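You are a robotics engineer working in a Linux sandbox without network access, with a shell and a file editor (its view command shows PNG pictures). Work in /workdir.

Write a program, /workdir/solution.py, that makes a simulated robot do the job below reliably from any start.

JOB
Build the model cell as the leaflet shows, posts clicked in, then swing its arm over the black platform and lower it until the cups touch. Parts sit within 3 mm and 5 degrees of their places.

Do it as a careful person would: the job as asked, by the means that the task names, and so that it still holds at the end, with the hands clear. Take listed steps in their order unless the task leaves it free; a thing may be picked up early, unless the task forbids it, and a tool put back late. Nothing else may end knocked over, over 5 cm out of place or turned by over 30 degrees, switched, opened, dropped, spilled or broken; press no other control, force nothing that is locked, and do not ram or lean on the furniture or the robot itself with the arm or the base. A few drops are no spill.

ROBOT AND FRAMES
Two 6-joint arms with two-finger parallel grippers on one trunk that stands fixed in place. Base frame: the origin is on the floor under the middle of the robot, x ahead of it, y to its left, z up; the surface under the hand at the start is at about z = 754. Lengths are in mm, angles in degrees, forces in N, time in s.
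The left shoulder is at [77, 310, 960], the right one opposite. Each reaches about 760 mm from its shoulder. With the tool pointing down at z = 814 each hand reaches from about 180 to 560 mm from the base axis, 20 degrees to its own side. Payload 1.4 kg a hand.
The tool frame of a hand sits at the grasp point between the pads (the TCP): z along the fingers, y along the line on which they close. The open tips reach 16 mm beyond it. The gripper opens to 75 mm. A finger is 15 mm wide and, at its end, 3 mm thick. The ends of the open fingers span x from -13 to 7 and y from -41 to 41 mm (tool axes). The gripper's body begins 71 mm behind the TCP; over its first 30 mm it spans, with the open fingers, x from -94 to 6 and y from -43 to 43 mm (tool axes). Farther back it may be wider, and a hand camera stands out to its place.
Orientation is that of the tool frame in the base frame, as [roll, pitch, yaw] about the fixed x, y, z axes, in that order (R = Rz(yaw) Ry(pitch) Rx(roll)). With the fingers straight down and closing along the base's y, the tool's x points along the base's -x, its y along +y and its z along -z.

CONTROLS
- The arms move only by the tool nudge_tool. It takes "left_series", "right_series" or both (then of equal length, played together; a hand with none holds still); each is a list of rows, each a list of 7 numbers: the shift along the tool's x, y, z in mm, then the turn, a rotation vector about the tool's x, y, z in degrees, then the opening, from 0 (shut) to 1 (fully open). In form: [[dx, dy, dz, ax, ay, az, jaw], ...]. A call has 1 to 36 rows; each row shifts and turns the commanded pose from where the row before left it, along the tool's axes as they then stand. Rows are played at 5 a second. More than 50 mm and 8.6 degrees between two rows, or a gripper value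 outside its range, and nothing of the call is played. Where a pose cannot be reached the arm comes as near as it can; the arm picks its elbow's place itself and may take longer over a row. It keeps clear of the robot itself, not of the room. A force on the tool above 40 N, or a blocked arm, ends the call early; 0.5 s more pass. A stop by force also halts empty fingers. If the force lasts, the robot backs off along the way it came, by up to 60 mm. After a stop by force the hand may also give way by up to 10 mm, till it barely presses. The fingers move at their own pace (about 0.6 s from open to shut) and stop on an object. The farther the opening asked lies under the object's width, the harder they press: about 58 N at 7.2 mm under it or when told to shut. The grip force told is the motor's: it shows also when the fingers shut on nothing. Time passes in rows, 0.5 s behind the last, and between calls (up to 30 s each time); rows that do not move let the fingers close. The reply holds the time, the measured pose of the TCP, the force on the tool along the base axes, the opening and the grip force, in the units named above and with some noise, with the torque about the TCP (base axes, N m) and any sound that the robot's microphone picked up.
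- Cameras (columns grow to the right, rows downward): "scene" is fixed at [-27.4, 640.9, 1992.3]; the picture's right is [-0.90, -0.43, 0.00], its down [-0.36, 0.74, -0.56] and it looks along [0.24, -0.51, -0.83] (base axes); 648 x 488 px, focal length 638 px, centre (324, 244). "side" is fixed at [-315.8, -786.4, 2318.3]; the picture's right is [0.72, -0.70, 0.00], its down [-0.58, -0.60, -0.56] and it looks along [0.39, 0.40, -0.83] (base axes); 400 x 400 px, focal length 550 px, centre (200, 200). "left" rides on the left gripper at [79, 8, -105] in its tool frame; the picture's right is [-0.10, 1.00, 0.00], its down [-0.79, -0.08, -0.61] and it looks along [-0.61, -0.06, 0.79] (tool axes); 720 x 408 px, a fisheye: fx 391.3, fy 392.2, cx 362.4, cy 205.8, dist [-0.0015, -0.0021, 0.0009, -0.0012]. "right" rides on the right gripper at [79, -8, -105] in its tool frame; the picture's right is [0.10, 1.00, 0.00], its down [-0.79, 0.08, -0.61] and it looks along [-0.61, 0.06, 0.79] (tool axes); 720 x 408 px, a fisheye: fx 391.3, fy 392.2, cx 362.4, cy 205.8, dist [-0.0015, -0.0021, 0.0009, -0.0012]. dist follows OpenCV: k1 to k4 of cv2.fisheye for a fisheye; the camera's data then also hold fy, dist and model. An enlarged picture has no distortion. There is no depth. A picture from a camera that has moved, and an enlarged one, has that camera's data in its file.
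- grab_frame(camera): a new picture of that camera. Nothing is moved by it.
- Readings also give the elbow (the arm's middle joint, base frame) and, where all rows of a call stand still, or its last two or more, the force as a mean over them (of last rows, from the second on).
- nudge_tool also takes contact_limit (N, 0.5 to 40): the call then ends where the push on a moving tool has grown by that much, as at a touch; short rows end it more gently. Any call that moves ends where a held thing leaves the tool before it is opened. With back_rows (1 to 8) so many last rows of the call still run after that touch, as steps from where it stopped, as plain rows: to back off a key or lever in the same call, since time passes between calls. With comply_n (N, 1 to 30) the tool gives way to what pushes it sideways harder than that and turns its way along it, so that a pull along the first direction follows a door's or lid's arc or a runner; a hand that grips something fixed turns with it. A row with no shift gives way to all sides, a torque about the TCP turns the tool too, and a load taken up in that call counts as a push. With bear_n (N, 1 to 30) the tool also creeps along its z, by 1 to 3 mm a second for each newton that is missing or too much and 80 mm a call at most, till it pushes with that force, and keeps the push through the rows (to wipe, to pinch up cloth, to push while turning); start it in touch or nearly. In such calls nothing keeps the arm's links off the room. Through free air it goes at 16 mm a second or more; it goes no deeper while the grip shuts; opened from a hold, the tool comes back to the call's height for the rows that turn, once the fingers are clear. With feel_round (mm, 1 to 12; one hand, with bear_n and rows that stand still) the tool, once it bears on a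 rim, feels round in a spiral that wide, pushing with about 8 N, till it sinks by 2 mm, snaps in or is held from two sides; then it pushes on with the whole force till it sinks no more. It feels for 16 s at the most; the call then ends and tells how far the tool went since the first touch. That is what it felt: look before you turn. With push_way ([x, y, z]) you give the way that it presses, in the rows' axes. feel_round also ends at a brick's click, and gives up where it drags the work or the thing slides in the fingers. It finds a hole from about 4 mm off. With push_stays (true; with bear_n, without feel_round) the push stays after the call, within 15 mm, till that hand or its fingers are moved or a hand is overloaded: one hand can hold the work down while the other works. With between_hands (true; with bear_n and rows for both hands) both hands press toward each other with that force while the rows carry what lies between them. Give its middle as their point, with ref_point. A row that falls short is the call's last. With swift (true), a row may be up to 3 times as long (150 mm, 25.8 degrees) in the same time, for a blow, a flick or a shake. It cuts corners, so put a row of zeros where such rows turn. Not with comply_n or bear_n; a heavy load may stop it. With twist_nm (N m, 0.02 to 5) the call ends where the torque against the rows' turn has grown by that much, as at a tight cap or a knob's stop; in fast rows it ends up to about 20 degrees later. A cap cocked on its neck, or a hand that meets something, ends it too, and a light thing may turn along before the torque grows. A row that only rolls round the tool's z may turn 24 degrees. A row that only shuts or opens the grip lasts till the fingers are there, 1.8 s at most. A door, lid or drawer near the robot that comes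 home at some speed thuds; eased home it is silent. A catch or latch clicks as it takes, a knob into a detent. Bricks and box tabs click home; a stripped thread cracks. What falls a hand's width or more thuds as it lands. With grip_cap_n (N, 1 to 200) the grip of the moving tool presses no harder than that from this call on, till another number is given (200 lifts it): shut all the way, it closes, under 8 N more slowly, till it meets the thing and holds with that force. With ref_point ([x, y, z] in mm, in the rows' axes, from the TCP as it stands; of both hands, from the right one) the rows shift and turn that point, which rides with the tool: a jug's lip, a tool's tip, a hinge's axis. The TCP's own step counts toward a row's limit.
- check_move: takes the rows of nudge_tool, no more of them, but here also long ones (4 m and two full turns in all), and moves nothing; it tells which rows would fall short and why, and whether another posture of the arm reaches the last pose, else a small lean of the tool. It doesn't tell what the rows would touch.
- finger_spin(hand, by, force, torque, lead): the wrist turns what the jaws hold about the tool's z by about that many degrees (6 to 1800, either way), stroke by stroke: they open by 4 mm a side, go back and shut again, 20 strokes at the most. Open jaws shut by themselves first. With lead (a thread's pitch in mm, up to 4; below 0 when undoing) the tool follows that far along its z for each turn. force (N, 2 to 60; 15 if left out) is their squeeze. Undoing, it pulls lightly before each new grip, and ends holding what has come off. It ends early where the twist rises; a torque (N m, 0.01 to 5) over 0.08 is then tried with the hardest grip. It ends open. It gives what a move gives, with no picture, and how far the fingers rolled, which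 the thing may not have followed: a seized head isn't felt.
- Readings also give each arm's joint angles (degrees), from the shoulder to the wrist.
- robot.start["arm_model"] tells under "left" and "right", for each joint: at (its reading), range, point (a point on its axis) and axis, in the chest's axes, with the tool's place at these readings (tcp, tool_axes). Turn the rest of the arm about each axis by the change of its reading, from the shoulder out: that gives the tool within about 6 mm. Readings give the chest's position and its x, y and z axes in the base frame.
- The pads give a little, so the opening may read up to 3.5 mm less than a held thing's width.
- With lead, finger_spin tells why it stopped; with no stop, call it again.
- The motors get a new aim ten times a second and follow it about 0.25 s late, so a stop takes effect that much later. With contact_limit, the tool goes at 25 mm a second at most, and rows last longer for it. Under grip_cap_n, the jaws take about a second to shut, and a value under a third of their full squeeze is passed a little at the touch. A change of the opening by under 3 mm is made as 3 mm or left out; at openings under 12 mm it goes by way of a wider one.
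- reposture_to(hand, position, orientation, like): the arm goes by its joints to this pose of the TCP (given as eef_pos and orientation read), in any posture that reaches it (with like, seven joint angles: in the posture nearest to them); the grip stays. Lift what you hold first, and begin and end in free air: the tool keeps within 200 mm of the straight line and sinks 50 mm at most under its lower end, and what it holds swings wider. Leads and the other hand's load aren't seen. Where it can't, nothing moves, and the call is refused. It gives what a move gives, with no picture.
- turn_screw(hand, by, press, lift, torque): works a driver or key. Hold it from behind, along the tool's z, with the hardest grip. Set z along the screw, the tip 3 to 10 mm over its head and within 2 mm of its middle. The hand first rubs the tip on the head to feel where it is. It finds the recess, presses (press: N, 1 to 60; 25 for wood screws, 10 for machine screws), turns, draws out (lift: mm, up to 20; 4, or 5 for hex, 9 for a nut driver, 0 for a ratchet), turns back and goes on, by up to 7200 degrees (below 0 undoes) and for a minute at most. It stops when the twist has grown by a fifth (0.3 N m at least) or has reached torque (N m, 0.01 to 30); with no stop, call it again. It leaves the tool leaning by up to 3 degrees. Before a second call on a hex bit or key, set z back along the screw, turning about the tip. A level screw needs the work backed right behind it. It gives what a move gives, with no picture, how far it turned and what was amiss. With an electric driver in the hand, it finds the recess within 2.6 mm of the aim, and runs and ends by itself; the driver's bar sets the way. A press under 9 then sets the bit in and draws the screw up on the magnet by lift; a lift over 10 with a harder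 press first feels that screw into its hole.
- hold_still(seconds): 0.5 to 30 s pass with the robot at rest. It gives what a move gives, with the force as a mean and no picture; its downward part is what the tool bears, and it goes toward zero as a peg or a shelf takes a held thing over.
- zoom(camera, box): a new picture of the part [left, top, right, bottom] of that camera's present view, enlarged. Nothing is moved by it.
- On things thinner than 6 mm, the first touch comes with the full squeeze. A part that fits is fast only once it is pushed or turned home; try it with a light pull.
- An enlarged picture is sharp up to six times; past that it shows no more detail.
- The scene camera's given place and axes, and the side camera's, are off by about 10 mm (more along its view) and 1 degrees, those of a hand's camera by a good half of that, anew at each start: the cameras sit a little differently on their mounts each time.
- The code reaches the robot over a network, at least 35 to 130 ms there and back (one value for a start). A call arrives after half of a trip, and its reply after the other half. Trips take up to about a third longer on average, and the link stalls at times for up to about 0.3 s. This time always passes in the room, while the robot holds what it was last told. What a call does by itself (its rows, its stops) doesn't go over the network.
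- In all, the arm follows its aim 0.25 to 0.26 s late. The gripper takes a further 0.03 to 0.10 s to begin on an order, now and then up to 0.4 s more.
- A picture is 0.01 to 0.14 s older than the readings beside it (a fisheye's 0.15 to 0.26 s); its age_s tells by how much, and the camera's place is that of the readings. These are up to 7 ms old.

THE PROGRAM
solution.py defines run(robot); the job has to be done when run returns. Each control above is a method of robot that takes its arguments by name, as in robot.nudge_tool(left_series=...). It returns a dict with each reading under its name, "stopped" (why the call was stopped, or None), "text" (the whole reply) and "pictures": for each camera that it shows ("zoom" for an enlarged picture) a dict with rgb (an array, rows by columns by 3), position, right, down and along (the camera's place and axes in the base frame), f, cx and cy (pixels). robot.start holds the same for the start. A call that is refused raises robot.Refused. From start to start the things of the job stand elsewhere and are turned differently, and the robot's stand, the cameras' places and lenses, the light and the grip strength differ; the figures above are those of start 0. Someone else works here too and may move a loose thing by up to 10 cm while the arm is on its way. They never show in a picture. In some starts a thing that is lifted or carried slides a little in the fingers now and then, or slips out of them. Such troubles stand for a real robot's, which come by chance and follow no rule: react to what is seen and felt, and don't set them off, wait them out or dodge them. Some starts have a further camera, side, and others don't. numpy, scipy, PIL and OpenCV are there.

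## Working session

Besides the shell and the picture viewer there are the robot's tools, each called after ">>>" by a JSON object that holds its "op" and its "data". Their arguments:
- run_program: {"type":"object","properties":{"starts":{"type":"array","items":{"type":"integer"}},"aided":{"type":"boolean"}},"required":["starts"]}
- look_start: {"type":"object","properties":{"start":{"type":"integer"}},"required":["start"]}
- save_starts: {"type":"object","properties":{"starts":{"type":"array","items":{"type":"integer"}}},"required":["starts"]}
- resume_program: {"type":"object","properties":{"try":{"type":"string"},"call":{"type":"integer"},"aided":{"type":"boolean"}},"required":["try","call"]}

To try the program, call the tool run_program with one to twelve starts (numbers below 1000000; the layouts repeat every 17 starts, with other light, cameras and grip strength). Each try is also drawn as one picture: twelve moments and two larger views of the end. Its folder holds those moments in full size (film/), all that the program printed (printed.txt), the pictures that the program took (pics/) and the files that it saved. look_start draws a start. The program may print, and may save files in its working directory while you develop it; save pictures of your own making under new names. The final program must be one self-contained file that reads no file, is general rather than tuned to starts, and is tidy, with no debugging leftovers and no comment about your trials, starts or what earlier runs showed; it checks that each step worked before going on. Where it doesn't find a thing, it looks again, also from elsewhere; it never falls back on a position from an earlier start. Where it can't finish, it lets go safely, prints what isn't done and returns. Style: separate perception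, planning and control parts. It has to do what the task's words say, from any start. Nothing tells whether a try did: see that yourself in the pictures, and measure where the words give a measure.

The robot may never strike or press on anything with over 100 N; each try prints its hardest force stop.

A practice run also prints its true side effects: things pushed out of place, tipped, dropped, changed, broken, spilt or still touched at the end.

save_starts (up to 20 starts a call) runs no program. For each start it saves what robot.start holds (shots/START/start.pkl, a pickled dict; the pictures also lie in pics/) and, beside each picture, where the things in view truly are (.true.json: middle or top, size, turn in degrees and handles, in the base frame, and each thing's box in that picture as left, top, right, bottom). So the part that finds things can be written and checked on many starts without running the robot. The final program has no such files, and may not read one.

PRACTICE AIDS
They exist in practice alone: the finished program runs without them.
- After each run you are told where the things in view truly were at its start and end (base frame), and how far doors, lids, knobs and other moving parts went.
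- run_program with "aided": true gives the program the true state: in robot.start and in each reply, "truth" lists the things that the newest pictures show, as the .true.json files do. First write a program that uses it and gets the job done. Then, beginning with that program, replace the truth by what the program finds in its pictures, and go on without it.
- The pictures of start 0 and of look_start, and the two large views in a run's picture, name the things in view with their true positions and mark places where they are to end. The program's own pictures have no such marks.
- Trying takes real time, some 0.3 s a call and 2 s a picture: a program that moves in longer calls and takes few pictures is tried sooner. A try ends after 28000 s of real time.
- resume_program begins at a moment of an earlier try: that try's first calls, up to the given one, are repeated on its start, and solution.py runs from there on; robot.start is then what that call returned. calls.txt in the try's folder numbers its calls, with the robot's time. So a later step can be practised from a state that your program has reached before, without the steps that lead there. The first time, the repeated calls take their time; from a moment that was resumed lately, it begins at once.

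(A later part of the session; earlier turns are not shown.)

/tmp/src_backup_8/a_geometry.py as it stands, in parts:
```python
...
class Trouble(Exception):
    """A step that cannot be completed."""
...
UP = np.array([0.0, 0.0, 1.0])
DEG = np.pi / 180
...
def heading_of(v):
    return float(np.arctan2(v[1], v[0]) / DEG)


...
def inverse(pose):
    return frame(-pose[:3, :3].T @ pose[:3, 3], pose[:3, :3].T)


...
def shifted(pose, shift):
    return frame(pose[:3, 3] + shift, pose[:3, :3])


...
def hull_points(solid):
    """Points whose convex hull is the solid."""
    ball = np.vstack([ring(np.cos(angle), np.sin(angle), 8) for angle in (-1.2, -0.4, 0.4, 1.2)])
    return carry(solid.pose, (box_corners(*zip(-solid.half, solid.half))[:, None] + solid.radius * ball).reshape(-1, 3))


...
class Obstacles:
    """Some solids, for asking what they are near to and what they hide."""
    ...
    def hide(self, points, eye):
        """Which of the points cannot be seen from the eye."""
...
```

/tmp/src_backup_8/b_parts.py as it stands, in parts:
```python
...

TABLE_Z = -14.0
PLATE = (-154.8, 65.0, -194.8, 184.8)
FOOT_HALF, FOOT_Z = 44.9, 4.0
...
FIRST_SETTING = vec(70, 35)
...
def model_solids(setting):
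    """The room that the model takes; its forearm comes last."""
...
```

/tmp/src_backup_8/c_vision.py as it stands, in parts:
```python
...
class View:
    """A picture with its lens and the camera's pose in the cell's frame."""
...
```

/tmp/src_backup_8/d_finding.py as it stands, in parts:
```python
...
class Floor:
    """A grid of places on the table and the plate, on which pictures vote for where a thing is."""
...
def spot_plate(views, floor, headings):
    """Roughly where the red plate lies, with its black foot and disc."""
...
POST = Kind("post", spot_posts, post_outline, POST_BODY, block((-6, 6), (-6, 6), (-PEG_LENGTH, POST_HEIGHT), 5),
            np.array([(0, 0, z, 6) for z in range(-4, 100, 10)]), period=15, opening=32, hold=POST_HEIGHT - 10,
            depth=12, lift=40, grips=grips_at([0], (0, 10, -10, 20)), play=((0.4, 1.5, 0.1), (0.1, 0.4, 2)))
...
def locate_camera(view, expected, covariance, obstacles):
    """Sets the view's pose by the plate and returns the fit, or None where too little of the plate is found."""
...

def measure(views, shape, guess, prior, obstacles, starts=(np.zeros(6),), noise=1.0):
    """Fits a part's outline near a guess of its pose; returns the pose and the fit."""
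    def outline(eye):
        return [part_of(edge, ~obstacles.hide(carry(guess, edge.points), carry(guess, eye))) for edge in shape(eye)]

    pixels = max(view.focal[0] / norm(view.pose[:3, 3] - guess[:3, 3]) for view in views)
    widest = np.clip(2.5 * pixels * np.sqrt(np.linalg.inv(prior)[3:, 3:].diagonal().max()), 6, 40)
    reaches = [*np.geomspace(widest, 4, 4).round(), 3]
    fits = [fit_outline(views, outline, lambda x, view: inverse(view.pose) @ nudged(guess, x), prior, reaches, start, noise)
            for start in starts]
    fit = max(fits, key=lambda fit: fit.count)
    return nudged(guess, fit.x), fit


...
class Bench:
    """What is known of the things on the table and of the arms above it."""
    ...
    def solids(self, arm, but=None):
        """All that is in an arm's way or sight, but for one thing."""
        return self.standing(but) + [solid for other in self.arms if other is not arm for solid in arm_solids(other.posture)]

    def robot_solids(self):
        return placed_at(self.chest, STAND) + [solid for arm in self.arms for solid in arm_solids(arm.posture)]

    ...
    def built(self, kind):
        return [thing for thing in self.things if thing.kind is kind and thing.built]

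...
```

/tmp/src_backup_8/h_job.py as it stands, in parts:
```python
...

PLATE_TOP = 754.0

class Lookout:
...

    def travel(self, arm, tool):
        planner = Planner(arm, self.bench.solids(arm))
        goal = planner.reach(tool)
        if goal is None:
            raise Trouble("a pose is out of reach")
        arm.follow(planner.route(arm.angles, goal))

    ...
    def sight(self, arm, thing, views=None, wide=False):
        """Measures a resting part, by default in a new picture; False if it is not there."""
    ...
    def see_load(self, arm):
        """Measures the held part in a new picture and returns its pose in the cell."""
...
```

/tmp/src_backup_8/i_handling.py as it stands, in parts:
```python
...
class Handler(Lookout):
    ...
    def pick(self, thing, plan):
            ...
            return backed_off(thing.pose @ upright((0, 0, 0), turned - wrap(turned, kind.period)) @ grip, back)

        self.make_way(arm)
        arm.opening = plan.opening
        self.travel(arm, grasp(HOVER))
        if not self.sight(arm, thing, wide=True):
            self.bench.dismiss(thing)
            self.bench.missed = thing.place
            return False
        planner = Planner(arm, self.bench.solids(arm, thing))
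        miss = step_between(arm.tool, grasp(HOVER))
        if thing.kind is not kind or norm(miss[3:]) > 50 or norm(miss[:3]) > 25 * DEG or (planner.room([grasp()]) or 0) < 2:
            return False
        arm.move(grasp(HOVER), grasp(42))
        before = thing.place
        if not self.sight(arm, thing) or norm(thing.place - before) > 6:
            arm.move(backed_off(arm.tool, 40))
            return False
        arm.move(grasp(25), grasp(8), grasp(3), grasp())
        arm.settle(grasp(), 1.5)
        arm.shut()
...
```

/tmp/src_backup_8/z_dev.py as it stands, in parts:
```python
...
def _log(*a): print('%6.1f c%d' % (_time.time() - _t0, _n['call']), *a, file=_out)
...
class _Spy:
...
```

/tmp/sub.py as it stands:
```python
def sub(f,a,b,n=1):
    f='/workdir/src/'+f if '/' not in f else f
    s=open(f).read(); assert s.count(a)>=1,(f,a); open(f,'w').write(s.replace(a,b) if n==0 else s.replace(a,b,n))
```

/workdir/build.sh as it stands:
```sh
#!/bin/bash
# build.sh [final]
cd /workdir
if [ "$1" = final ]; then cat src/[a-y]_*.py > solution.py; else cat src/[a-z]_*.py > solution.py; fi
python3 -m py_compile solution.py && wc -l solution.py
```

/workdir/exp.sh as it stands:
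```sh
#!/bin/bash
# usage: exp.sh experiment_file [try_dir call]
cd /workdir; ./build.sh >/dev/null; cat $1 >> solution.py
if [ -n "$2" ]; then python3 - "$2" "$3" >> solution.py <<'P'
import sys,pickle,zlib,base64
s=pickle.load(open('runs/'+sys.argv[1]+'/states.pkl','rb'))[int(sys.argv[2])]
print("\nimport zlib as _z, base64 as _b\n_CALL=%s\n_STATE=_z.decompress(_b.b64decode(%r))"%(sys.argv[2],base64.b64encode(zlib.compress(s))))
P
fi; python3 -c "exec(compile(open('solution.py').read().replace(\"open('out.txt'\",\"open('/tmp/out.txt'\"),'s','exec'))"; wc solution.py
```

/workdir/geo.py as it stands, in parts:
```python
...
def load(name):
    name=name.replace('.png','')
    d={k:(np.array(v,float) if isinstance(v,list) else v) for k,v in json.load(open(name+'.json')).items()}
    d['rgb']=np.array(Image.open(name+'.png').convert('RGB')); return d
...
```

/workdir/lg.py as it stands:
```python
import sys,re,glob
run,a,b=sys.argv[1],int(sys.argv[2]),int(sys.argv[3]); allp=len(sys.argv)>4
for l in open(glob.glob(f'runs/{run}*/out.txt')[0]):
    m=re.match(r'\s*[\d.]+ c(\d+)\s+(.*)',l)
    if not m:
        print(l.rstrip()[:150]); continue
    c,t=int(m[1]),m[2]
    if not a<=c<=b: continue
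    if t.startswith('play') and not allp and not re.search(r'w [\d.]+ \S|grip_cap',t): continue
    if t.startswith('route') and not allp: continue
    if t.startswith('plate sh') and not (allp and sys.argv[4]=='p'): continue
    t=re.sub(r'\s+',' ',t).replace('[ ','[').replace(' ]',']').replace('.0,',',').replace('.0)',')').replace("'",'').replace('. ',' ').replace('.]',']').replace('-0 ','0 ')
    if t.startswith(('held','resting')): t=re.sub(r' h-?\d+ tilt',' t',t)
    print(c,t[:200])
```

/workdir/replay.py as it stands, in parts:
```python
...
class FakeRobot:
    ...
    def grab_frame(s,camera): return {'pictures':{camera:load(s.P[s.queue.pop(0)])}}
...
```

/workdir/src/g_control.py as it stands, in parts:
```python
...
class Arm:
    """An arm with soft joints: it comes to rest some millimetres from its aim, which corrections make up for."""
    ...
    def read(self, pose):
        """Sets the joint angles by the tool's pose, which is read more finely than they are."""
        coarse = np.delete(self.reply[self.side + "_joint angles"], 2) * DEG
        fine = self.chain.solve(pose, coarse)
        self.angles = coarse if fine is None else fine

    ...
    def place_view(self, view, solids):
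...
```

```bash
cd /workdir && for f in runs/03[58]_start*/out.txt runs/029*/out.txt; do grep " c0 .*plate" $f | awk '{printf "%s ", ($4=="None"?"-":$5)} END {print "|"}'; done | tr '\n' ' '; echo; grep -n "class View" -A62 src/c_vision.py
```

```text
0.98 0.84 0.95 1.00 | 0.63 0.99 0.92 1.00 | 0.92 0.92 0.94 1.00 | 0.93 0.61 - 1.00 | 0.96 0.48 0.96 1.00 | 0.90 0.83 0.91 1.00 | 0.96 0.73 0.93 1.00 | 0.96 0.86 0.95 1.00 | 0.96 0.83 0.97 1.00 | 0.41 0.97 0.93 1.00 | 0.86 0.94 0.97 1.00 | 0.95 0.82 - 1.00 | 0.51 0.89 0.96 1.00 | 0.59 0.97 0.98 1.00 | 0.90 0.92 0.97 1.00 | 0.93 0.97 0.96 1.00 | 0.95 0.55 0.97 1.00 | 0.90 0.86 0.93 1.00 | 0.85 0.79 0.82 1.00 | 0.97 0.64 0.98 1.00 | 0.72 0.93 0.95 1.00 | 0.96 0.85 0.81 1.00 | 0.90 0.92 0.96 1.00 | 0.89 0.94 0.95 1.00 | 0.92 0.62 - 1.00 | 0.83 0.98 0.95 1.00 | 0.91 0.87 0.96 1.00 | 0.90 0.94 0.98 1.00 | 0.96 0.92 0.94 1.00 | - 0.90 0.93 1.00 | 0.90 0.95 0.96 1.00 | 0.94 - 0.87 1.00 | 0.86 0.89 - 1.00 | 0.97 0.76 0.95 1.00 | 0.95 0.82 0.96 1.00 | 0.94 0.60 0.97 1.00 | 
85:class View:
86-    """A picture with its lens and the camera's pose in the cell's frame."""
87-
88-    def __init__(self, picture):
89-        self.linear = cv2.GaussianBlur((picture["rgb"].astype(np.float32) / 255) ** GAMMA, (0, 0), 0.6)
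90-        self.rgb = 255 * self.linear ** (1 / GAMMA)
91-        self.size = vec(*self.rgb.shape[1::-1])
92-        self.focal = vec(picture["f"], picture.get("fy", picture["f"]))
93-        self.centre = vec(picture["cx"], picture["cy"])
94-        self.fisheye = picture["dist"] if picture.get("model") == "fisheye" else None
95-        u, _, vt = np.linalg.svd(np.stack([picture["right"], picture["down"], picture["along"]], 1))
96-        self.told_pose = frame(picture["position"], u @ vt)
97-        self.pose = self.told_pose
98-        self.hidden = np.zeros(self.rgb.shape[:2], np.uint8)
99-
100-    @cached_property
101-    def table(self):
102-        """The table's colour."""
103-        sample = Colours(self.rgb[::4, ::4], np.full(3, 255.0))
104-        beige = (sample.golden > 0.05) & (sample.golden < 0.32) & (abs(sample.warm) < 0.25) & (sample.light > 0.3)
105-        return np.median(sample.rgb[beige], 0) if beige.mean() > 0.03 else vec(150, 142, 123)
106-
107-    @cached_property
108-    def colours(self):
109-        return Colours(self.rgb, self.table)
110-
111-    def pixels(self, points):
112-        """Where points given in the camera's axes show."""
113-        if self.fisheye is None:
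114-            scale = 1 / np.maximum(points[..., 2], 1e-3)
115-        else:
116-            radius = np.hypot(points[..., 0], points[..., 1]) + 1e-9
117-            angle = np.minimum(np.arctan2(radius, points[..., 2]), 1.5)
118-            scale = angle * np.polyval([*self.fisheye[::-1], 1], angle * angle) / radius
119-        return points[..., :2] * scale[..., None] * self.focal + self.centre
120-
121-    def project(self, points):
122-        return self.pixels(carry(inverse(self.pose), points))
123-
124-    def hide(self, points):
125-        """Leaves out the part of the picture that a convex body covers."""
126-        rim = np.round(np.clip(self.project(points), -3000, 3000)).astype(np.int32)
127-        cv2.fillConvexPoly(self.hidden, cv2.convexHull(rim), 1)
128-
129-    def without(self, bodies):
130-        """A copy with some convex bodies left out."""
131-        view = copy(self)
132-        view.hidden = self.hidden.copy()
133-        for points in bodies:
134-            view.hide(points)
135-        return view
136-
137-    def shows(self, pixels, margin=3):
138-        inside = np.all((pixels > margin) & (pixels < self.size - margin), -1)
139-        column, row = np.moveaxis(np.clip(pixels, 0, self.size - 1).astype(int), -1, 0)
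140-        return inside & (self.hidden[row, column] == 0)
141-
142-    def sample(self, image, pixels):
143-        """Values of an image of this view's size at an array of pixels, rows by columns by 2."""
144-        pixels = (pixels - 0.5).astype(np.float32)
145-        return cv2.remap(image, pixels[..., 0], pixels[..., 1], cv2.INTER_LINEAR, borderMode=cv2.BORDER_REPLICATE)
146-
147-
```

```bash
cd /workdir && python3 - <<'P'
from sub import sub
s=open('src/h_job.py').read()
a=s.index('PLATE_TOP = 754.0'); b=s.index('    def travel(self')
s=s[:a]+'''HANDS = ("left", "right")


class Lookout:
    """Takes the cameras where they are needed, and keeps the record of the bench true."""

    def __init__(self, robot):
        self.robot = robot
        self.bench = Bench()
        self.arms = self.bench.arms
        self.fixed = {}  # for each fixed camera, how much of the plate it has seen at best, and its pose by that

    def grab(self, name):
        return View(self.robot.grab_frame(camera=name)["pictures"][name])

    def glance(self, turned):
        """Views from all cameras, for which the hands rise and turn aside; they return to where they were."""
        def play(way):
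            rows = [[0, 0, -10 * way, 0, 0, turned / 5 * way, 1]] * 5 + [[0, 0, 0, 0, 0, 0, 1]] * 2
            self.robot.nudge_tool(left_series=rows, right_series=rows)

        play(1)
        views = [self.grab(name) for name in self.robot.start["pictures"]]
        play(-1)
        return views

    def find_cell(self):
        """Finds the plate, which defines the cell's frame, and places the arms by it."""
        views = {name: View(picture) for name, picture in self.robot.start["pictures"].items()}
        base = locate_base(list(views.values()))
        for turned in (40, -40):
            if base is None:
                base = locate_base(self.glance(turned))
        if base is None:
            raise Trouble("the red plate is not in view")
        for side in HANDS:
            self.arms.append(Arm(self.robot, side, base, views[side]))
            self.arms[-1].place_view(views[side], self.bench.solids(self.arms[-1]))

    def fixed_views(self):
        """New pictures from the fixed cameras, without the parts that the robot covers."""
        views = {name: self.grab(name) for name in self.robot.start["pictures"] if name not in HANDS}
        for name, view in views.items():
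            fit = locate_roughly(view, self.arms[-1].calibration.base, self.bench.setting)
            count, view.pose = self.fixed[name] = max((fit.count if fit else 0, view.pose), self.fixed.get(name, (-1,)), key=lambda sight: sight[0])
            for solid in self.bench.robot_solids():
                view.hide(hull_points(solid._replace(radius=0.8 * solid.radius)))
        return list(views.values())

'''+s[b:]
s=s.replace('''            count, view.pose = self.fixed[name] = max((fit.count if fit else 0, view.pose), self.fixed.get(name, (-1,)), key=lambda sight: sight[0])
''','''            count = fit.count if fit else 0
            if name not in self.fixed or count >= self.fixed[name][0]:
                self.fixed[name] = count, view.pose
            view.pose = self.fixed[name][1]
''')
open('src/h_job.py','w').write(s)
sub('src/d_finding.py','''def measure(views, shape,''','''def locate_roughly(view, base, setting):
    """The same for a camera of which only the told pose is known."""
    covariance = np.diag(np.r_[[1.5 * DEG] * 3, [25] * 3] ** 2)
    return locate_camera(view, base @ view.told_pose, covariance, Obstacles(model_solids(setting)))


def locate_base(views):
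    """The pose of the robot's base in the cell's frame, or None where no view bears out a spotted plate."""
    for view in views:
        view.pose = shifted(view.told_pose, -PLATE_TOP * UP)
    for plate in spot_plate(views, Floor((450, 0), 450, 650, 8), np.arange(0, 360, 4)):
        base = inverse(shifted(plate, PLATE_TOP * UP))
        if any(locate_roughly(view, base, FIRST_SETTING) for view in views):
            return base
    return None


def measure(views, shape,''')
sub('src/b_parts.py','TABLE_Z = -14.0\n',"PLATE_TOP = 754.0  # about so high above the floor\nTABLE_Z = -14.0\n")
sub('src/i_handling.py','''            return False
        self.see_load(arm)
        return True
''','''            return False
        if kind is not POST:  # in the rack, the next post may hide its foot
            self.see_load(arm)
        return True
''')
P
cat lib.py | head -20; cat tr.py | head -12; ./build.sh
cat > t58.py <<'P'
from lib import *
import pickle,time,glob
for k in range(0,17):
    st=pickle.load(open(f'shots/{k}/start.pkl','rb')); out=[]
    for names in (('scene','left','right'),('left','right'),('scene',)):
        V=[View(st['pictures'][n]) for n in names]; t=time.time(); b=locate_base(V)
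        out.append(None if b is None else (*inverse(b)[:2,3].round().tolist(), round(heading_of(b[:,0]))))
    print(k,'side' in st['pictures'],*out,'%.1fs'%(time.time()-t))
P
python3 t58.py
```

```text
import glob,pickle,json
exec(''.join(open(f).read() for f in sorted(glob.glob('/workdir/src/[a-y]_*.py'))))
from geo import load
from PIL import Image
np.set_printoptions(precision=2,suppress=True,linewidth=200)
def overlay(view,edges,to_camera,reach=3,scale=2,im=None):
    if im is None:
        im=cv2.resize(np.clip(view.rgb*(1-.3*(view.hidden[...,None]>0)),0,255).astype(np.uint8),None,fx=scale,fy=scale,interpolation=cv2.INTER_CUBIC)
    for e in edges:
        l=carry(to_camera,e.points); px=view.pixels(l)
        for p in px[view.shows(px)&(l[:,2]>0)]: cv2.circle(im,tuple(np.round((p*scale-.5)*8).astype(int).tolist()),8,(0,255,0),-1,cv2.LINE_AA,3)
        P,q,n,_=match_edge(view,e,to_camera,reach)
        d=np.linalg.norm(view.pixels(carry(to_camera,P))-q,axis=1)
        for p,dd in zip(q,d): cv2.circle(im,tuple(np.round((p*scale-.5)*8).astype(int).tolist()),8,(0,255,255) if dd<.6 else (255,0,255),-1,cv2.LINE_AA,3)
    return im
def tiles(ims,cols,out='v/a.png',scale=1):
    h=max(i.shape[0] for i in ims);w=max(i.shape[1] for i in ims);W=np.zeros((h*((len(ims)+cols-1)//cols),w*cols,3),np.uint8)
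    for k,i in enumerate(ims): W[k//cols*h:k//cols*h+i.shape[0],k%cols*w:k%cols*w+i.shape[1]]=i
    Image.fromarray(cv2.resize(W,None,fx=scale,fy=scale,interpolation=cv2.INTER_AREA)).save(out)
import json,glob,pickle,numpy as np
def truth(s):
    T={}
    for f in glob.glob(f'/workdir/shots/{s}/pics/*.true.json'):
        for t in json.load(open(f))['things']: T[(t['name'],tuple(t['centre']))]=t
    return list(T.values())
if __name__=='__main__':
  for s in range(17):
    T=truth(s); d=pickle.load(open(f'shots/{s}/start.pkl','rb'))
    pv=np.array([t['pivot'] for t in T if t['name']=='model arm turret'][0])
    g=lambda n:[(np.array(t['centre'])-pv)[:2].astype(int).tolist()+([int(t['yaw'])] if n!='model cheese' else []) for t in T if t['name']==n]
    print(s,pv[:2],'ch',g('model cheese'),'pl',g('model platform'),'lf',g('model cell leaflet'),'L',np.round(d['left_eef_pos']),'R',np.round(d['right_eef_pos']),d['chest position'])
2396 solution.py
0 True (424.0, -162.0, 0) (400.0, -178.0, 0) (440.0, -154.0, 0) 1.1s
1 True (440.0, -74.0, -4) (440.0, -66.0, -4) (448.0, -90.0, 0) 0.9s
2 True (448.0, -106.0, 0) (464.0, -114.0, 0) (448.0, -106.0, 0) 0.7s
3 True (408.0, -202.0, 0) (448.0, -186.0, 0) (408.0, -202.0, 0) 0.6s
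4 True (408.0, -170.0, 0) (384.0, -178.0, 4) (408.0, -178.0, 0) 0.9s
5 True (448.0, -66.0, 0) (432.0, -58.0, 0) (464.0, -66.0, 0) 1.0s
6 True (464.0, -10.0, 0) (464.0, -2.0, 4) (464.0, -10.0, 0) 1.0s
7 True (496.0, -66.0, 0) (496.0, -74.0, 0) (488.0, -66.0, 0) 0.8s
8 True (504.0, -10.0, 0) (504.0, 6.0, 4) (512.0, -18.0, 0) 0.9s
9 True (432.0, -138.0, 0) (432.0, -138.0, 0) (432.0, -90.0, 0) 0.7s
10 True (456.0, -138.0, 0) (440.0, -138.0, 0) (464.0, -138.0, 4) 0.9s
11 True (512.0, -18.0, 0) (496.0, -42.0, 4) (520.0, -18.0, 0) 0.7s
12 True (368.0, -58.0, 0) (416.0, -34.0, -12) (368.0, -58.0, 0) 0.7s
13 True (400.0, -170.0, 0) (408.0, -178.0, -4) (416.0, -170.0, 0) 0.7s
14 True (448.0, 22.0, 0) (464.0, 6.0, 4) (448.0, 30.0, 0) 0.7s
15 True (456.0, -170.0, 0) (464.0, -146.0, -4) (456.0, -178.0, 0) 0.7s
16 True (424.0, -178.0, 0) (424.0, -170.0, 0) (440.0, -178.0, 0) 0.8s
```

```bash
cd /workdir && cat > e11.py <<'P'

# practice only: lets a carried part fall at a random moment, to exercise the recovery
import zlib as _zl
_MOST, _TROUBLES = 700, 7
_spy_init, _spy_get = _Spy.__init__, _Spy.__getattr__
def _init(s, r):
    _spy_init(s, r)
    g = np.random.default_rng(_zl.crc32(repr((r.start['left_eef_pos'], r.start['left_force'], r.start['right_force'])).encode()))
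    if g.random() < 0.5: s.start = dict(r.start, pictures={k: v for k, v in r.start['pictures'].items() if k != 'side'})
    _n['drops'] = [['cheese', int(g.integers(3)), g.uniform(0.05, 1)], [('post', 'post', 'platform')[g.integers(3)], int(g.integers(3)), g.uniform(0.05, 1)]]
    _log('DROPS', _n['drops'], list(s.start['pictures']))
def _get(s, k):
    f = _spy_get(s, k)
    if k != 'nudge_tool': return f
    def g(**kw):
        key = next(x for x in kw if x.endswith('_series')); rows = kw[key]; job = _n['job']
        arm = next((a for a in job.arms if a.side == key[:-7]), None)
        if arm and arm.holding and _n.get('travel') and len(rows) > 5:
            for d in _n['drops']:
                if d[0] == arm.load.kind.name and (d[0] == 'platform' or len(job.bench.built(arm.load.kind)) == d[1]):
                    _n['drops'].remove(d); j = int(d[2] * (len(rows) - 3)) + 1
                    _n['call'] -= 1
                    f(**{key: rows[:j] + [[*row[:6], min(1, (arm.width + 9) / 75)] for row in rows[j:j + 2]]})
                    r = dict(f(**{key: [[0] * 7]})); r['stopped'] = 'dropped for practice'; r['text'] += '\nstopped: PRACTICE DROP'
                    return r
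        return f(**kw)
    return g
_Spy.__init__, _Spy.__getattr__ = _init, _get
_follow = Arm.follow
def _fo(s, route):
    _n['travel'] = True
    try: _follow(s, route)
    finally: _n['travel'] = False
Arm.follow = _fo
P
./exp.sh e11.py; cp -r src /tmp/src_backup_9
```

```text
  2430  14336 118802 solution.py
```

>>> {"op": "run_program", "data": {"starts": [60,61,62,63,64,65,66,67], "aided": true}}

```text
start 60: the program ran to its end; ended at 1153 s after 549 calls; force stops 0; side effects: none; picture: runs/039_start60/film.png
truly, at the start (base frame, mm): model platform middle [359.0, -409.0, 749.0], turned 46.0 degrees; model cheese middle [568.0, 232.0, 755.0], turned 18.0 degrees; model cheese middle [395.0, 167.0, 755.0], turned -136.0 degrees; model cheese middle [296.0, 110.0, 755.0], turned 142.0 degrees; magazine post middle [490.0, 218.0, 808.0], turned -90.0 degrees; magazine post middle [490.0, 170.0, 808.0], turned -90.0 degrees; magazine post middle [490.0, 122.0, 808.0], turned -90.0 degrees; model arm middle [458.0, -146.0, 907.0], turned to 35.0 degrees (shut -6.0, open 40.0); model arm turret middle [446.0, -115.0, 803.0], turned to 70.0 degrees (shut -25.0, open 85.0)
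truly, at the end (base frame, mm): model platform middle [353.0, -244.0, 763.0], turned 52.0 degrees; model cheese middle [371.0, -5.0, 829.0], turned 49.0 degrees; model cheese middle [370.0, -4.0, 799.0], turned -87.0 degrees; model cheese middle [370.0, -7.0, 769.0], turned 170.0 degrees; magazine post middle [353.0, 24.0, 809.0], turned -136.0 degrees; magazine post middle [403.0, -5.0, 809.0], turned -164.0 degrees; magazine post middle [353.0, -34.0, 809.0], turned -109.0 degrees; model arm middle [400.0, -183.0, 884.0], turned to -0.1 degrees (shut -6.0, open 40.0)
truly, parts that move: model arm turns from -6 (shut) to 40 (open) degrees: 35 at the start, -0.1 to 35.2 on the way, -0.1 at the end; model arm turret turns from -25 (shut) to 85 (open) degrees: 70 at the start, -0.3 to 70.3 on the way, 0.6 at the end
c59 the left arm did not get through its move
c130 the left arm did not get through its move
c314 no part for the next step could be picked up
c429 the left arm did not get through its move
The cell is built and its arm is lowered.

start 61: the program ran to its end; ended at 660 s after 324 calls; force stops 0; side effects: none; picture: runs/039_start61/film.png
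truly, at the start (base frame, mm): model platform middle [310.0, -483.0, 749.0], turned -175.0 degrees; model cheese middle [374.0, 119.0, 755.0], turned -38.0 degrees; model cheese middle [279.0, 183.0, 755.0], turned -173.0 degrees; model cheese middle [225.0, 62.0, 755.0], turned -52.0 degrees; magazine post middle [490.0, 218.0, 808.0], turned -90.0 degrees; magazine post middle [490.0, 170.0, 808.0], turned -90.0 degrees; magazine post middle [490.0, 122.0, 808.0], turned -90.0 degrees; model arm middle [458.0, -146.0, 907.0], turned to 35.0 degrees (shut -6.0, open 40.0); model arm turret middle [446.0, -115.0, 803.0], turned to 70.0 degrees (shut -25.0, open 85.0)
truly, at the end (base frame, mm): model platform middle [353.0, -244.0, 763.0], turned -128.0 degrees; model cheese middle [370.0, -4.0, 769.0], turned 98.0 degrees; model cheese middle [369.0, -6.0, 829.0], turned -142.0 degrees; model cheese middle [370.0, -5.0, 799.0], turned -22.0 degrees; magazine post middle [353.0, 24.0, 809.0], turned -152.0 degrees; magazine post middle [403.0, -5.0, 809.0], turned -149.0 degrees; magazine post middle [353.0, -34.0, 809.0], turned -169.0 degrees; model arm middle [400.0, -184.0, 884.0], turned to -0.1 degrees (shut -6.0, open 40.0)
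truly, parts that move: model arm turns from -6 (shut) to 40 (open) degrees: 35 at the start, -0.1 to 35.2 on the way, -0.1 at the end; model arm turret turns from -25 (shut) to 85 (open) degrees: 70 at the start, 0 to 70.3 on the way, 0.9 at the end
c75 the left arm did not get through its move
c119 the left arm did not get through its move
c255 the right arm did not get through its move
The cell is built and its arm is lowered.

start 62: the program ran to its end; ended at 524 s after 263 calls; force stops 0; side effects: cell cheese is still touched; picture: runs/039_start62/film.png
truly, at the start (base frame, mm): model platform middle [382.0, -317.0, 749.0], turned 34.0 degrees; model cheese middle [290.0, 33.0, 755.0], turned 9.0 degrees; model cheese middle [399.0, 359.0, 755.0], turned 103.0 degrees; model cheese middle [644.0, 280.0, 755.0], turned -180.0 degrees; magazine post middle [540.0, 318.0, 808.0], turned -90.0 degrees; magazine post middle [540.0, 270.0, 808.0], turned -90.0 degrees; magazine post middle [540.0, 222.0, 808.0], turned -90.0 degrees; model arm middle [508.0, -46.0, 907.0], turned to 35.0 degrees (shut -6.0, open 40.0); model arm turret middle [496.0, -15.0, 803.0], turned to 70.0 degrees (shut -25.0, open 85.0)
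truly, at the end (base frame, mm): model platform middle [382.0, -317.0, 749.0], turned 34.0 degrees; model cheese middle [122.0, 10.0, 155.0], turned -56.0 degrees; model cheese middle [421.0, 94.0, 769.0], turned 163.0 degrees; model cheese middle [420.0, 95.0, 799.0], turned -150.0 degrees; magazine post middle [540.0, 318.0, 808.0], turned -90.0 degrees; magazine post middle [540.0, 270.0, 808.0], turned -90.0 degrees; magazine post middle [540.0, 222.0, 808.0], turned -90.0 degrees
truly, parts that move: model arm turns from -6 (shut) to 40 (open) degrees: 35 at the start, 35 to 35 on the way, 35 at the end; model arm turret turns from -25 (shut) to 85 (open) degrees: 70 at the start, 70 to 70 on the way, 70 at the end
c32 the left arm did not get through its move
c100 the right arm did not get through its move
c102 the left arm did not get through its move
c150 the right arm did not get through its move
c201 the right arm did not get through its move
c235 no cheese is to be seen
c261 the right arm did not get through its move
c263 the left arm did not get through its move
CRASH RuntimeError('dev cap')

start 63: the program ran to its end; ended at 913 s after 386 calls; force stops 0; side effects: cell post is still touched; picture: runs/039_start63/film.png
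truly, at the start (base frame, mm): model platform middle [382.0, -379.0, 749.0], turned 140.0 degrees; model cheese middle [416.0, 373.0, 755.0], turned 146.0 degrees; model cheese middle [313.0, 172.0, 755.0], turned -111.0 degrees; model cheese middle [500.0, 42.0, 755.0], turned -46.0 degrees; magazine post middle [440.0, 268.0, 808.0], turned -90.0 degrees; magazine post middle [440.0, 220.0, 808.0], turned -90.0 degrees; magazine post middle [440.0, 172.0, 808.0], turned -90.0 degrees; model arm middle [408.0, -96.0, 907.0], turned to 35.0 degrees (shut -6.0, open 40.0); model arm turret middle [396.0, -65.0, 803.0], turned to 70.0 degrees (shut -25.0, open 85.0)
truly, at the end (base frame, mm): model platform middle [382.0, -379.0, 749.0], turned 140.0 degrees; model cheese middle [320.0, 45.0, 829.0], turned -102.0 degrees; magazine post middle [482.0, 442.0, 746.0], turned 10.0 degrees; magazine post middle [353.0, 45.0, 809.0], turned -151.0 degrees; magazine post middle [480.0, 215.0, 821.0], turned -98.0 degrees; model arm turret middle [396.0, -65.0, 803.0], turned to 70.0 degrees (shut -25.0, open 85.0); model arm middle [408.0, -96.0, 907.0], turned to 35.0 degrees (shut -6.0, open 40.0); model cell leaflet middle [691.0, -90.0, 873.0], turned -79.0 degrees
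truly, parts that move: model arm turns from -6 (shut) to 40 (open) degrees: 35 at the start, 35 to 35 on the way, 35 at the end; model arm turret turns from -25 (shut) to 85 (open) degrees: 70 at the start, 70 to 70 on the way, 70 at the end
c77 the left arm did not get through its move
c125 the left arm did not get through its move
c185 no free way for the hand
c207 no free way for the hand
c233 no free way for the hand
c321 the post does not go into its place
c352 the left arm did not get through its move
c384 something is in the left arm's way
CRASH RuntimeError('dev cap')

start 64: the program ran to its end; ended at 951 s after 421 calls; force stops 0; side effects: none; picture: runs/039_start64/film.png
truly, at the start (base frame, mm): model platform middle [399.0, -516.0, 749.0], turned -145.0 degrees; model cheese middle [316.0, 80.0, 755.0], turned -88.0 degrees; model cheese middle [350.0, 269.0, 755.0], turned -104.0 degrees; model cheese middle [561.0, 119.0, 755.0], turned 98.0 degrees; magazine post middle [440.0, 168.0, 808.0], turned -90.0 degrees; magazine post middle [440.0, 120.0, 808.0], turned -90.0 degrees; magazine post middle [440.0, 72.0, 808.0], turned -90.0 degrees; model arm middle [408.0, -196.0, 907.0], turned to 35.0 degrees (shut -6.0, open 40.0); model arm turret middle [396.0, -165.0, 803.0], turned to 70.0 degrees (shut -25.0, open 85.0); model cell leaflet middle [646.0, -274.0, 873.0], turned -76.0 degrees
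truly, at the end (base frame, mm): model platform middle [399.0, -516.0, 749.0], turned -145.0 degrees; model cheese middle [320.0, -56.0, 769.0], turned -88.0 degrees; model cheese middle [320.0, -56.0, 799.0], turned -4.0 degrees; model cheese middle [320.0, -56.0, 829.0], turned 169.0 degrees; magazine post middle [303.0, -26.0, 809.0], turned -135.0 degrees; magazine post middle [353.0, -55.0, 809.0], turned -151.0 degrees; magazine post middle [141.0, 29.0, 746.0], turned -57.0 degrees; model arm turret middle [396.0, -165.0, 803.0], turned to 70.0 degrees (shut -25.0, open 85.0); model arm middle [408.0, -196.0, 907.0], turned to 35.0 degrees (shut -6.0, open 40.0); model cell leaflet middle [646.0, -274.0, 873.0], turned -76.0 degrees
truly, parts that move: model arm turns from -6 (shut) to 40 (open) degrees: 35 at the start, 35 to 35 on the way, 35 at the end; model arm turret turns from -25 (shut) to 85 (open) degrees: 70 at the start, 70 to 70 on the way, 70 at the end
c81 the left arm did not get through its move
c167 the left arm did not get through its move
c294 the post is not in the hand
c295 the post cannot be put down as it is held
c295 the post cannot be put down as it is held
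c295 the post cannot be put down as it is held
c346 the left arm did not get through its move
c419 no part for the next step could be picked up
CRASH RuntimeError('dev cap')

start 65: the program ran to its end; ended at 1447 s after 702 calls; force stops 0; side effects: none; picture: runs/039_start65/film.png
truly, at the start (base frame, mm): model platform middle [337.0, -279.0, 749.0], turned -87.0 degrees; model cheese middle [242.0, 196.0, 755.0], turned -30.0 degrees; model cheese middle [587.0, 427.0, 755.0], turned -63.0 degrees; model cheese middle [357.0, 411.0, 755.0], turned -123.0 degrees; magazine post middle [490.0, 368.0, 808.0], turned -90.0 degrees; magazine post middle [490.0, 320.0, 808.0], turned -90.0 degrees; magazine post middle [490.0, 272.0, 808.0], turned -90.0 degrees; model arm middle [458.0, 4.0, 907.0], turned to 35.0 degrees (shut -6.0, open 40.0); model arm turret middle [446.0, 35.0, 803.0], turned to 70.0 degrees (shut -25.0, open 85.0); model cell leaflet middle [689.0, 82.0, 873.0], turned -80.0 degrees
truly, at the end (base frame, mm): model platform middle [337.0, -279.0, 749.0], turned -87.0 degrees; model cheese middle [369.0, 134.0, 769.0], turned 120.0 degrees; model cheese middle [586.0, 426.0, 755.0], turned -34.0 degrees; model cheese middle [334.0, 419.0, 755.0], turned -94.0 degrees; magazine post middle [353.0, 174.0, 809.0], turned -164.0 degrees; magazine post middle [333.0, 151.0, 760.0], turned -64.0 degrees; magazine post middle [403.0, 145.0, 810.0], turned -170.0 degrees; model arm turret middle [446.0, 35.0, 803.0], turned to 70.0 degrees (shut -25.0, open 85.0); model arm middle [458.0, 4.0, 907.0], turned to 35.0 degrees (shut -6.0, open 40.0)
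truly, parts that move: model arm turns from -6 (shut) to 40 (open) degrees: 35 at the start, 35 to 35 on the way, 35 at the end; model arm turret turns from -25 (shut) to 85 (open) degrees: 70 at the start, 70 to 70 on the way, 70 at the end
c32 the left arm did not get through its move
c149 the left arm did not get through its move
c289 no part for the next step could be picked up
c435 no part for the next step could be picked up
c544 no part for the next step could be picked up
c668 no part for the next step could be picked up
CRASH RuntimeError('dev cap')

start 66: the program ran to its end; ended at 811 s after 354 calls; force stops 0; side effects: none; picture: runs/039_start66/film.png
truly, at the start (base frame, mm): model platform middle [446.0, -501.0, 749.0], turned -117.0 degrees; model cheese middle [254.0, 132.0, 755.0], turned -120.0 degrees; model cheese middle [553.0, 41.0, 755.0], turned -155.0 degrees; model cheese middle [439.0, 308.0, 755.0], turned 79.0 degrees; magazine post middle [490.0, 168.0, 808.0], turned -90.0 degrees; magazine post middle [490.0, 120.0, 808.0], turned -90.0 degrees; magazine post middle [490.0, 72.0, 808.0], turned -90.0 degrees; model arm middle [458.0, -196.0, 907.0], turned to 35.0 degrees (shut -6.0, open 40.0); model arm turret middle [446.0, -165.0, 803.0], turned to 70.0 degrees (shut -25.0, open 85.0); model cell leaflet middle [702.0, -102.0, 873.0], turned -90.0 degrees
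truly, at the end (base frame, mm): model platform middle [353.0, -293.0, 763.0], turned -128.0 degrees; model cheese middle [371.0, -55.0, 769.0], turned -105.0 degrees; model cheese middle [370.0, -54.0, 799.0], turned -127.0 degrees; model cheese middle [370.0, -55.0, 829.0], turned 34.0 degrees; magazine post middle [353.0, -84.0, 809.0], turned 71.0 degrees; magazine post middle [353.0, -26.0, 809.0], turned -45.0 degrees; magazine post middle [403.0, -55.0, 809.0], turned -105.0 degrees; model arm middle [400.0, -234.0, 884.0], turned to -0.1 degrees (shut -6.0, open 40.0); model arm turret middle [454.0, -172.0, 803.0], turned to 0.5 degrees (shut -25.0, open 85.0)
truly, parts that move: model arm turns from -6 (shut) to 40 (open) degrees: 35 at the start, -0.1 to 36.7 on the way, -0.1 at the end; model arm turret turns from -25 (shut) to 85 (open) degrees: 70 at the start, -0.2 to 70.4 on the way, 0.5 at the end
c37 the left arm did not get through its move
c189 the left arm did not get through its move
c234 the post is not in the hand
The cell is built and its arm is lowered.

start 67: the program ran to its end; ended at 1222 s after 702 calls; force stops 0; side effects: none; picture: runs/039_start67/film.png
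truly, at the start (base frame, mm): model platform middle [376.0, -492.0, 749.0], turned 175.0 degrees; model cheese middle [493.0, 287.0, 755.0], turned 66.0 degrees; model cheese middle [307.0, 121.0, 755.0], turned -44.0 degrees; model cheese middle [310.0, 236.0, 755.0], turned -130.0 degrees; magazine post middle [490.0, 168.0, 808.0], turned -90.0 degrees; magazine post middle [490.0, 120.0, 808.0], turned -90.0 degrees; magazine post middle [490.0, 72.0, 808.0], turned -90.0 degrees; model arm middle [458.0, -196.0, 907.0], turned to 35.0 degrees (shut -6.0, open 40.0); model arm turret middle [446.0, -165.0, 803.0], turned to 70.0 degrees (shut -25.0, open 85.0); model cell leaflet middle [660.0, -219.0, 873.0], turned -102.0 degrees
truly, at the end (base frame, mm): model platform middle [376.0, -492.0, 749.0], turned 175.0 degrees; model cheese middle [366.0, -56.0, 829.0], turned 24.0 degrees; model cheese middle [369.0, -54.0, 769.0], turned 17.0 degrees; model cheese middle [370.0, -54.0, 799.0], turned -93.0 degrees; magazine post middle [412.0, 25.0, 757.0], turned -37.0 degrees; magazine post middle [353.0, -26.0, 809.0], turned -90.0 degrees; magazine post middle [403.0, -55.0, 809.0], turned -133.0 degrees; model arm turret middle [446.0, -165.0, 803.0], turned to 70.0 degrees (shut -25.0, open 85.0); model arm middle [458.0, -196.0, 907.0], turned to 35.0 degrees (shut -6.0, open 40.0); model cell leaflet middle [660.0, -219.0, 873.0], turned -102.0 degrees
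truly, parts that move: model arm turns from -6 (shut) to 40 (open) degrees: 35 at the start, 35 to 35 on the way, 35 at the end; model arm turret turns from -25 (shut) to 85 (open) degrees: 70 at the start, 70 to 70 on the way, 70 at the end
c53 the left arm did not get through its move
c233 the left arm did not get through its move
c318 no part for the next step could be picked up
c402 no part for the next step could be picked up
c495 no part for the next step could be picked up
c598 no part for the next step could be picked up
CRASH RuntimeError('dev cap')
```

```bash
cd /workdir; cat > ev.py <<'P'
# ev.py run from to : only the main events
import sys,re,glob,subprocess
out=subprocess.run(['python3','lg.py',*sys.argv[1:4]],capture_output=True,text=True).stdout.splitlines(); last=None
for l in out:
    if re.match(r'\d+ (held|setting|resting cheese \[)',l) and len(sys.argv)<5: continue
    if re.match(r'\d+ play . 0 \{grip',l): l=re.sub(r'\{.*?\} | err.* F \[.*?\]','',l)
    if ' stock ' in l:
        s=re.sub(r' t[\d.]+$','',l.split(' ',1)[1])
        if s==last: continue
        last=s; l=re.sub(r'[(),]| t[\d.]+$','',l)
    l=re.sub(r' t \[.*?\] d \[.*?\]','',l) if 'resting' in l else l
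    l=re.sub(r' err \[.*?\] r[\d.]+','',l).replace('the commanded pose is now the measured one','')
    print(l[:150])
P
python3 ev.py 039_start67 225 322
```

```text
225 resting post [44.5 343.3 1] *1.00/110 TRUE [45 343 0] -90.0
231 play l 0 p[39.1 345.1 112.6] h-15 l10 w 10.9
233 play l 26 p[-88.3 211.7 154.4] h2 l2 F [1 -1 0] w 0.0 stopped: PRACTICE DROP
233 TROUBLE Halted the left arm did not get through its move
237 stock [pl -71 -315 ly -76 266]
242 resting cheese False 1.00/12 TRUE [-75 121 45] -93.0
245 plan lying_post [-76 266 -8] (113, left, 30, -54, 32) t0.1
247 resting lying_post [-70.3 267.9 -7.5] 0.71/107 *0.68/106 TRUE [-33 200 -51] -37.0
247 stock [pl -71 -315 ly -70 268]
249 resting lying_post [-69.6 268.2 -7.2] 0.69/102 *0.63/95 TRUE [-33 200 -51] -37.0
252 play l 0 p[-73 273.8 3.5] h-62 l30 w 0.0
255 plan lying_post [-70 268 -7] (112, left, 30, -62, 32) t0.2
257 resting lying_post [-69.5 268.3 -6.5] 0.74/111 *0.68/100 TRUE [-33 200 -51] -37.0
257 stock [pl -71 -315 ly -69 268]
259 resting lying_post [-69.5 268.3 -6.7] 0.63/93 *0.62/93 TRUE [-33 200 -51] -37.0
261 play l 0 p[-72.5 275.2 4.3] h-62 l30 w 0.0
264 plan lying_post [-69 268 -7] (112, left, 30, -62, 32) t0.2
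266 resting lying_post [-69.7 268.2 -6.8] *0.68/100 0.66/99 TRUE [-33 200 -51] -37.0
266 stock [pl -71 -315 ly -70 268]
268 resting lying_post [-69.6 268.2 -7] 0.67/99 *0.63/93 TRUE [-33 200 -51] -37.0
270 play l 0 p[-73.3 275.3 3.9] h-62 l30 w 0.0
273 plan lying_post [-70 268 -7] (112, left, 30, -62, 32) t0.7
275 resting lying_post [-69.7 268.2 -6.9] 0.67/100 *0.66/97 TRUE [-33 200 -51] -37.0
277 resting lying_post [-69.7 268.2 -7.1] 0.65/96 *0.63/93 TRUE [-33 200 -51] -37.0
279 play l 0 p[-73.2 275.7 3.9] h-62 l30 w 0.0
282 plan lying_post [-70 268 -7] (112, left, 30, -62, 32) t0.2
284 resting lying_post [-69.8 268.1 -7.2] 0.66/98 *0.66/97 TRUE [-33 200 -51] -37.0
286 resting lying_post [-69.6 268.2 -7.5] 0.69/102 *0.62/92 TRUE [-33 200 -51] -37.0
288 play l 0 p[-72.7 275.7 3.6] h-62 l30 w 0.0
291 plan lying_post [-70 268 -7] (112, left, 30, -62, 32) t0.5
293 resting lying_post [-69.7 268.2 -7.3] 0.68/102 *0.67/99 TRUE [-33 200 -51] -37.0
295 resting lying_post [-69.8 268.1 -7.4] 0.70/103 *0.64/94 TRUE [-33 200 -51] -37.0
297 play l 0 p[-73.4 274.7 3.5] h-62 l30 w 0.0
300 plan lying_post [-70 268 -7] (112, left, 30, -62, 32) t0.2
302 resting lying_post [-69.8 268.1 -7.4] 0.66/98 *0.65/96 TRUE [-33 200 -51] -37.0
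304 resting lying_post [-69.6 268.2 -7.7] *0.62/92 0.60/89 TRUE [-33 200 -51] -37.0
306 play l 0 p[-72.8 275.1 3.5] h-62 l30 w 0.0
309 plan lying_post [-70 268 -8] (112, left, 30, -62, 32) t0.2
311 resting lying_post [-69.6 268.2 -7.4] 0.69/103 *0.67/99 TRUE [-33 200 -51] -37.0
313 resting lying_post [-69.8 268.1 -7.8] 0.69/102 *0.62/92 TRUE [-33 200 -51] -37.0
315 play l 0 p[-72.8 274.5 3.4] h-62 l30 w 0.0
318 TROUBLE Trouble no part for the next step could be picked up
```

```bash
cd /workdir && python3 ev.py 039_start65 145 292
```

```text
145 resting post [45.5 295.3 1] *0.84/90 TRUE [45 295 0] -90.0
147 play l 0 p[44.1 299.7 110.9] h-75 l10 w 11.1
149 play l 13 p[-102 165.8 137.6] h-60 l10 F [1 -1 1] w 0.0 stopped: PRACTICE DROP
149 TROUBLE Halted the left arm did not get through its move
153 stock [po 48 350 pl -104 -302 ly -145 92]
160 plate None
160 plan post [48 350 0] (290, left, 10, 15, 32) t2.2
162 resting post [45.3 342.8 0.2] *1.00/108 1.00/108 0.45/39 TRUE [45 343 0] -90.0
162 stock [po 45 343 pl -104 -302 ly -145 92]
164 resting post [45.3 342.6 0.3] *1.00/108 TRUE [45 343 0] -90.0
167 play l 0 p[39.2 340.9 108.7] h15 l10 w 11.1
189 play l 2 p[-96 153.8 106.4] h-60 l10 F [0 0 13] w 11.1 heard: snap
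193 plan lying_post [-145 92 6] (73, left, -20, 48, 32) t0.2
195 resting lying_post [-156.4 104.2 6.5] *0.88/95 0.88/95 0.65/78 TRUE [-111 126 -48] -64.0
195 stock [pl -104 -302 ly -156 104]
195 plan lying_post [-156 104 6] None t0.4
198 plate None
198 stock [pl -104 -302]
221 stock [pl -104 -302 ly -79 155]
221 plan lying_post [-79 155 6] None t0.3
224 plate None
224 stock [pl -104 -302]
247 stock [pl -104 -302 ly -160 96]
247 plan lying_post [-160 96 6] None t1.0
250 plate None
250 stock [pl -104 -302]
256 stock [pl -104 -302 ly -151 104]
256 plan lying_post [-151 104 6] (-192, left, 15, 30, 32) t0.2
258 resting lying_post [-169.9 99.3 -12.6] *0.87/27 0.68/13 TRUE [-111 126 -48] -64.0
258 stock [pl -104 -302 ly -170 99]
258 plan lying_post [-170 99 -13] None t0.4
261 plate None
261 stock [pl -104 -302]
263 stock [pl -104 -302 ly -155 100]
263 plan lying_post [-155 100 6] None t0.6
266 plate None
266 stock [pl -104 -302]
289 stock [pl -104 -302 ly -160 96]
289 plan lying_post [-160 96 6] None t0.4
289 TROUBLE Trouble no part for the next step could be picked up
```

```bash
cd /workdir && python3 - <<'P'
import cv2,numpy as np
ims=[cv2.resize(cv2.imread(f),None,fx=.42,fy=.42,interpolation=cv2.INTER_AREA) for f in ('runs/039_start67/fit_247.jpg','runs/039_start65/fit_195.jpg')]
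cv2.imwrite('v/a.png',np.hstack(ims))
P
python3 ev.py 039_start63 120 386 | grep -v "plate None" | head -70
```

```text
123 play l 0 p[46.2 251.5 111.9] h-90 l10 w 11.0
125 play l 15 p[-19.7 121.5 140.2] h-150 l10 F [0 1 1] w 0.0 stopped: PRACTICE DROP
125 TROUBLE Halted the left arm did not get through its move
129 stock [po 44 342 po 44 294 pl -12 -302]
133 stock [po 44 342 po 44 294 pl -12 -302 ly 63 368]
136 stock [po 44 342 po 44 294 pl -12 -302 po -44 82]
136 plan post [-44 82 0] (278, right, 0, 75, 32) t2.1
138 resting lying_post [-84.7 24.5 6] *0.98/104 0.80/86 0.19/20 TRUE [-54 65 -48] 143.0
138 stock [po 44 342 po 44 294 pl -12 -302 ly -85 25]
138 plan post [44 294 0] (286, left, 10, -90, 32) t4.1
141 resting post [45.4 294.6 0.3] *0.99/86 0.98/58 0.00/0 TRUE [45 295 0] -90.0
141 stock [po 44 342 po 45 295 pl -12 -302 ly -85 25]
143 resting post [45.7 294.9 0.5] *1.00/79 TRUE [45 295 0] -90.0
146 play l 0 p[44.7 300.7 110.6] h-90 l10 w 10.8
171 play l 2 p[-38.3 122.8 107.1] h-151 l10 F [1 -1 21] w 10.8 heard: snap
175 plan post [44 342 0] (322, left, 10, 0, 32) t2.8
177 resting post False 0.21/23 TRUE [37 354 0] -90.0
177 stock [po 44 342 pl -12 -302 ly -85 25]
177 plan lying_post [-85 25 6] (74, left, -20, 53, 32) t0.4
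179 resting lying_post [-84.6 24 6.3] *0.95/92 TRUE [-54 65 -48] 143.0
179 stock [pl -12 -302 ly -85 24]
181 resting lying_post [-83.7 25.1 6.7] *1.00/89 TRUE [-54 65 -48] 143.0
184 play l 0 p[-85.1 23.6 17.9] h-127 l-20 w 10.8
185 TROUBLE Trouble no free way for the hand
187 play l 40 {contact_limit: 6} p[-88.9 26.1 17.9] h-128 l-20 F [-2 3 1] w 10.8 stopped in row 19 (left hand): the force on the tool changed by as mu
194 stock [pl -12 -302]
197 stock [pl -12 -302 ly -86 26]
197 plan lying_post [-86 26 6] (74, left, -20, 54, 32) t0.3
199 resting lying_post [-86.8 27.4 6.2] *0.94/90 TRUE [-56 68 -48] 142.0
199 stock [pl -12 -302 ly -87 27]
201 resting lying_post [-86.1 28.1 6.7] *0.96/86 TRUE [-56 68 -48] 142.0
206 play l 0 p[-87.3 29.1 17.7] h-128 l-20 w 11.0
207 TROUBLE Trouble no free way for the hand
209 play l 40 {contact_limit: 6} p[-88.2 27.8 19.4] h-128 l-20 F [1 -4 -1] w 11.0 stopped in row 19 (left hand): the force on the tool changed by as m
216 stock [pl -12 -302]
219 stock [pl -12 -302 po -52 90]
219 plan post [-52 90 0] (280, right, 0, 75, 32) t1.7
221 resting post False 0.24/38 0.24/24 0.23/25 TRUE [-42 120 1] -151.0
224 stock [pl -12 -302 ly -90 33]
224 plan lying_post [-90 33 6] (76, left, -20, 54, 32) t0.2
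226 resting lying_post [-92.3 34.3 6.1] *0.95/97 0.95/97 0.70/73 TRUE [-62 74 -48] 142.0
226 stock [pl -12 -302 ly -92 34]
228 resting lying_post [-92 34.6 6.5] *1.00/95 TRUE [-62 74 -48] 142.0
232 play l 0 p[-91.6 32.1 18.1] h-128 l-20 w 10.8
233 TROUBLE Trouble no free way for the hand
235 play l 40 {contact_limit: 6} p[-91 36.1 18] h-128 l-20 F [0 -2 1] w 10.8 stopped in row 18 (left hand): the force on the tool changed by as much a
242 stock [pl -12 -302]
245 stock [pl -12 -302 ly -86 41]
245 plan lying_post [-86 41 6] (66, left, -20, 54, 32) t0.2
247 resting lying_post [-90.4 39 6.1] *0.96/103 0.95/104 0.70/78 TRUE [-59 79 -48] 142.0
247 stock [pl -12 -302 ly -90 39]
249 resting lying_post [-90.1 39.3 6.7] *0.97/91 TRUE [-59 79 -48] 142.0
252 play l 0 p[-90.3 37.2 17.8] h-128 l-20 w 10.8
257 play l 0 p[121.4 255.2 100.2] h-15 l72 w 11.4
259 play l 0 p[43.8 275.5 97.4] h-15 l47 w 10.8
321 TROUBLE Trouble the post does not go into its place
336 stock [pl -12 -302 po 46 295]
339 stock [pl -12 -302 po 46 295 ly 123 278]
339 plan post [46 295 1] (320, left, 0, -15, 32) t1.8
341 resting lying_post [28.3 309.7 -8.4] *1.00/62 0.81/54 0.44/48 TRUE [37 354 0] -90.0
341 stock [pl -12 -302 ly 28 310 ly 123 278]
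341 plan lying_post [28 310 -8] None t0.3
341 plan lying_post [123 278 -8] (-135, left, 0, 162, 32) t0.1
343 resting lying_post [132.4 275 -8.4] 1.00/14 *0.94/60 0.59/37 TRUE [85 291 -52] -99.0
343 stock [pl -12 -302 ly 28 310 ly 132 275]
345 resting lying_post [132.5 274.7 -8.5] *1.00/26 TRUE [85 291 -52] -99.0
351 play l 0 p[129.6 276.1 1.7] h-17 l-1 w 10.8
352 play l 7 p[126.4 278.1 40.7] h-17 l-1 F [-2 0 -1] w 0.0 stopped in row 6 (left hand): the held thing left the tool; 
352 TROUBLE Halted the left arm did not get through its move
356 stock [pl -12 -302 ly 28 310]
```

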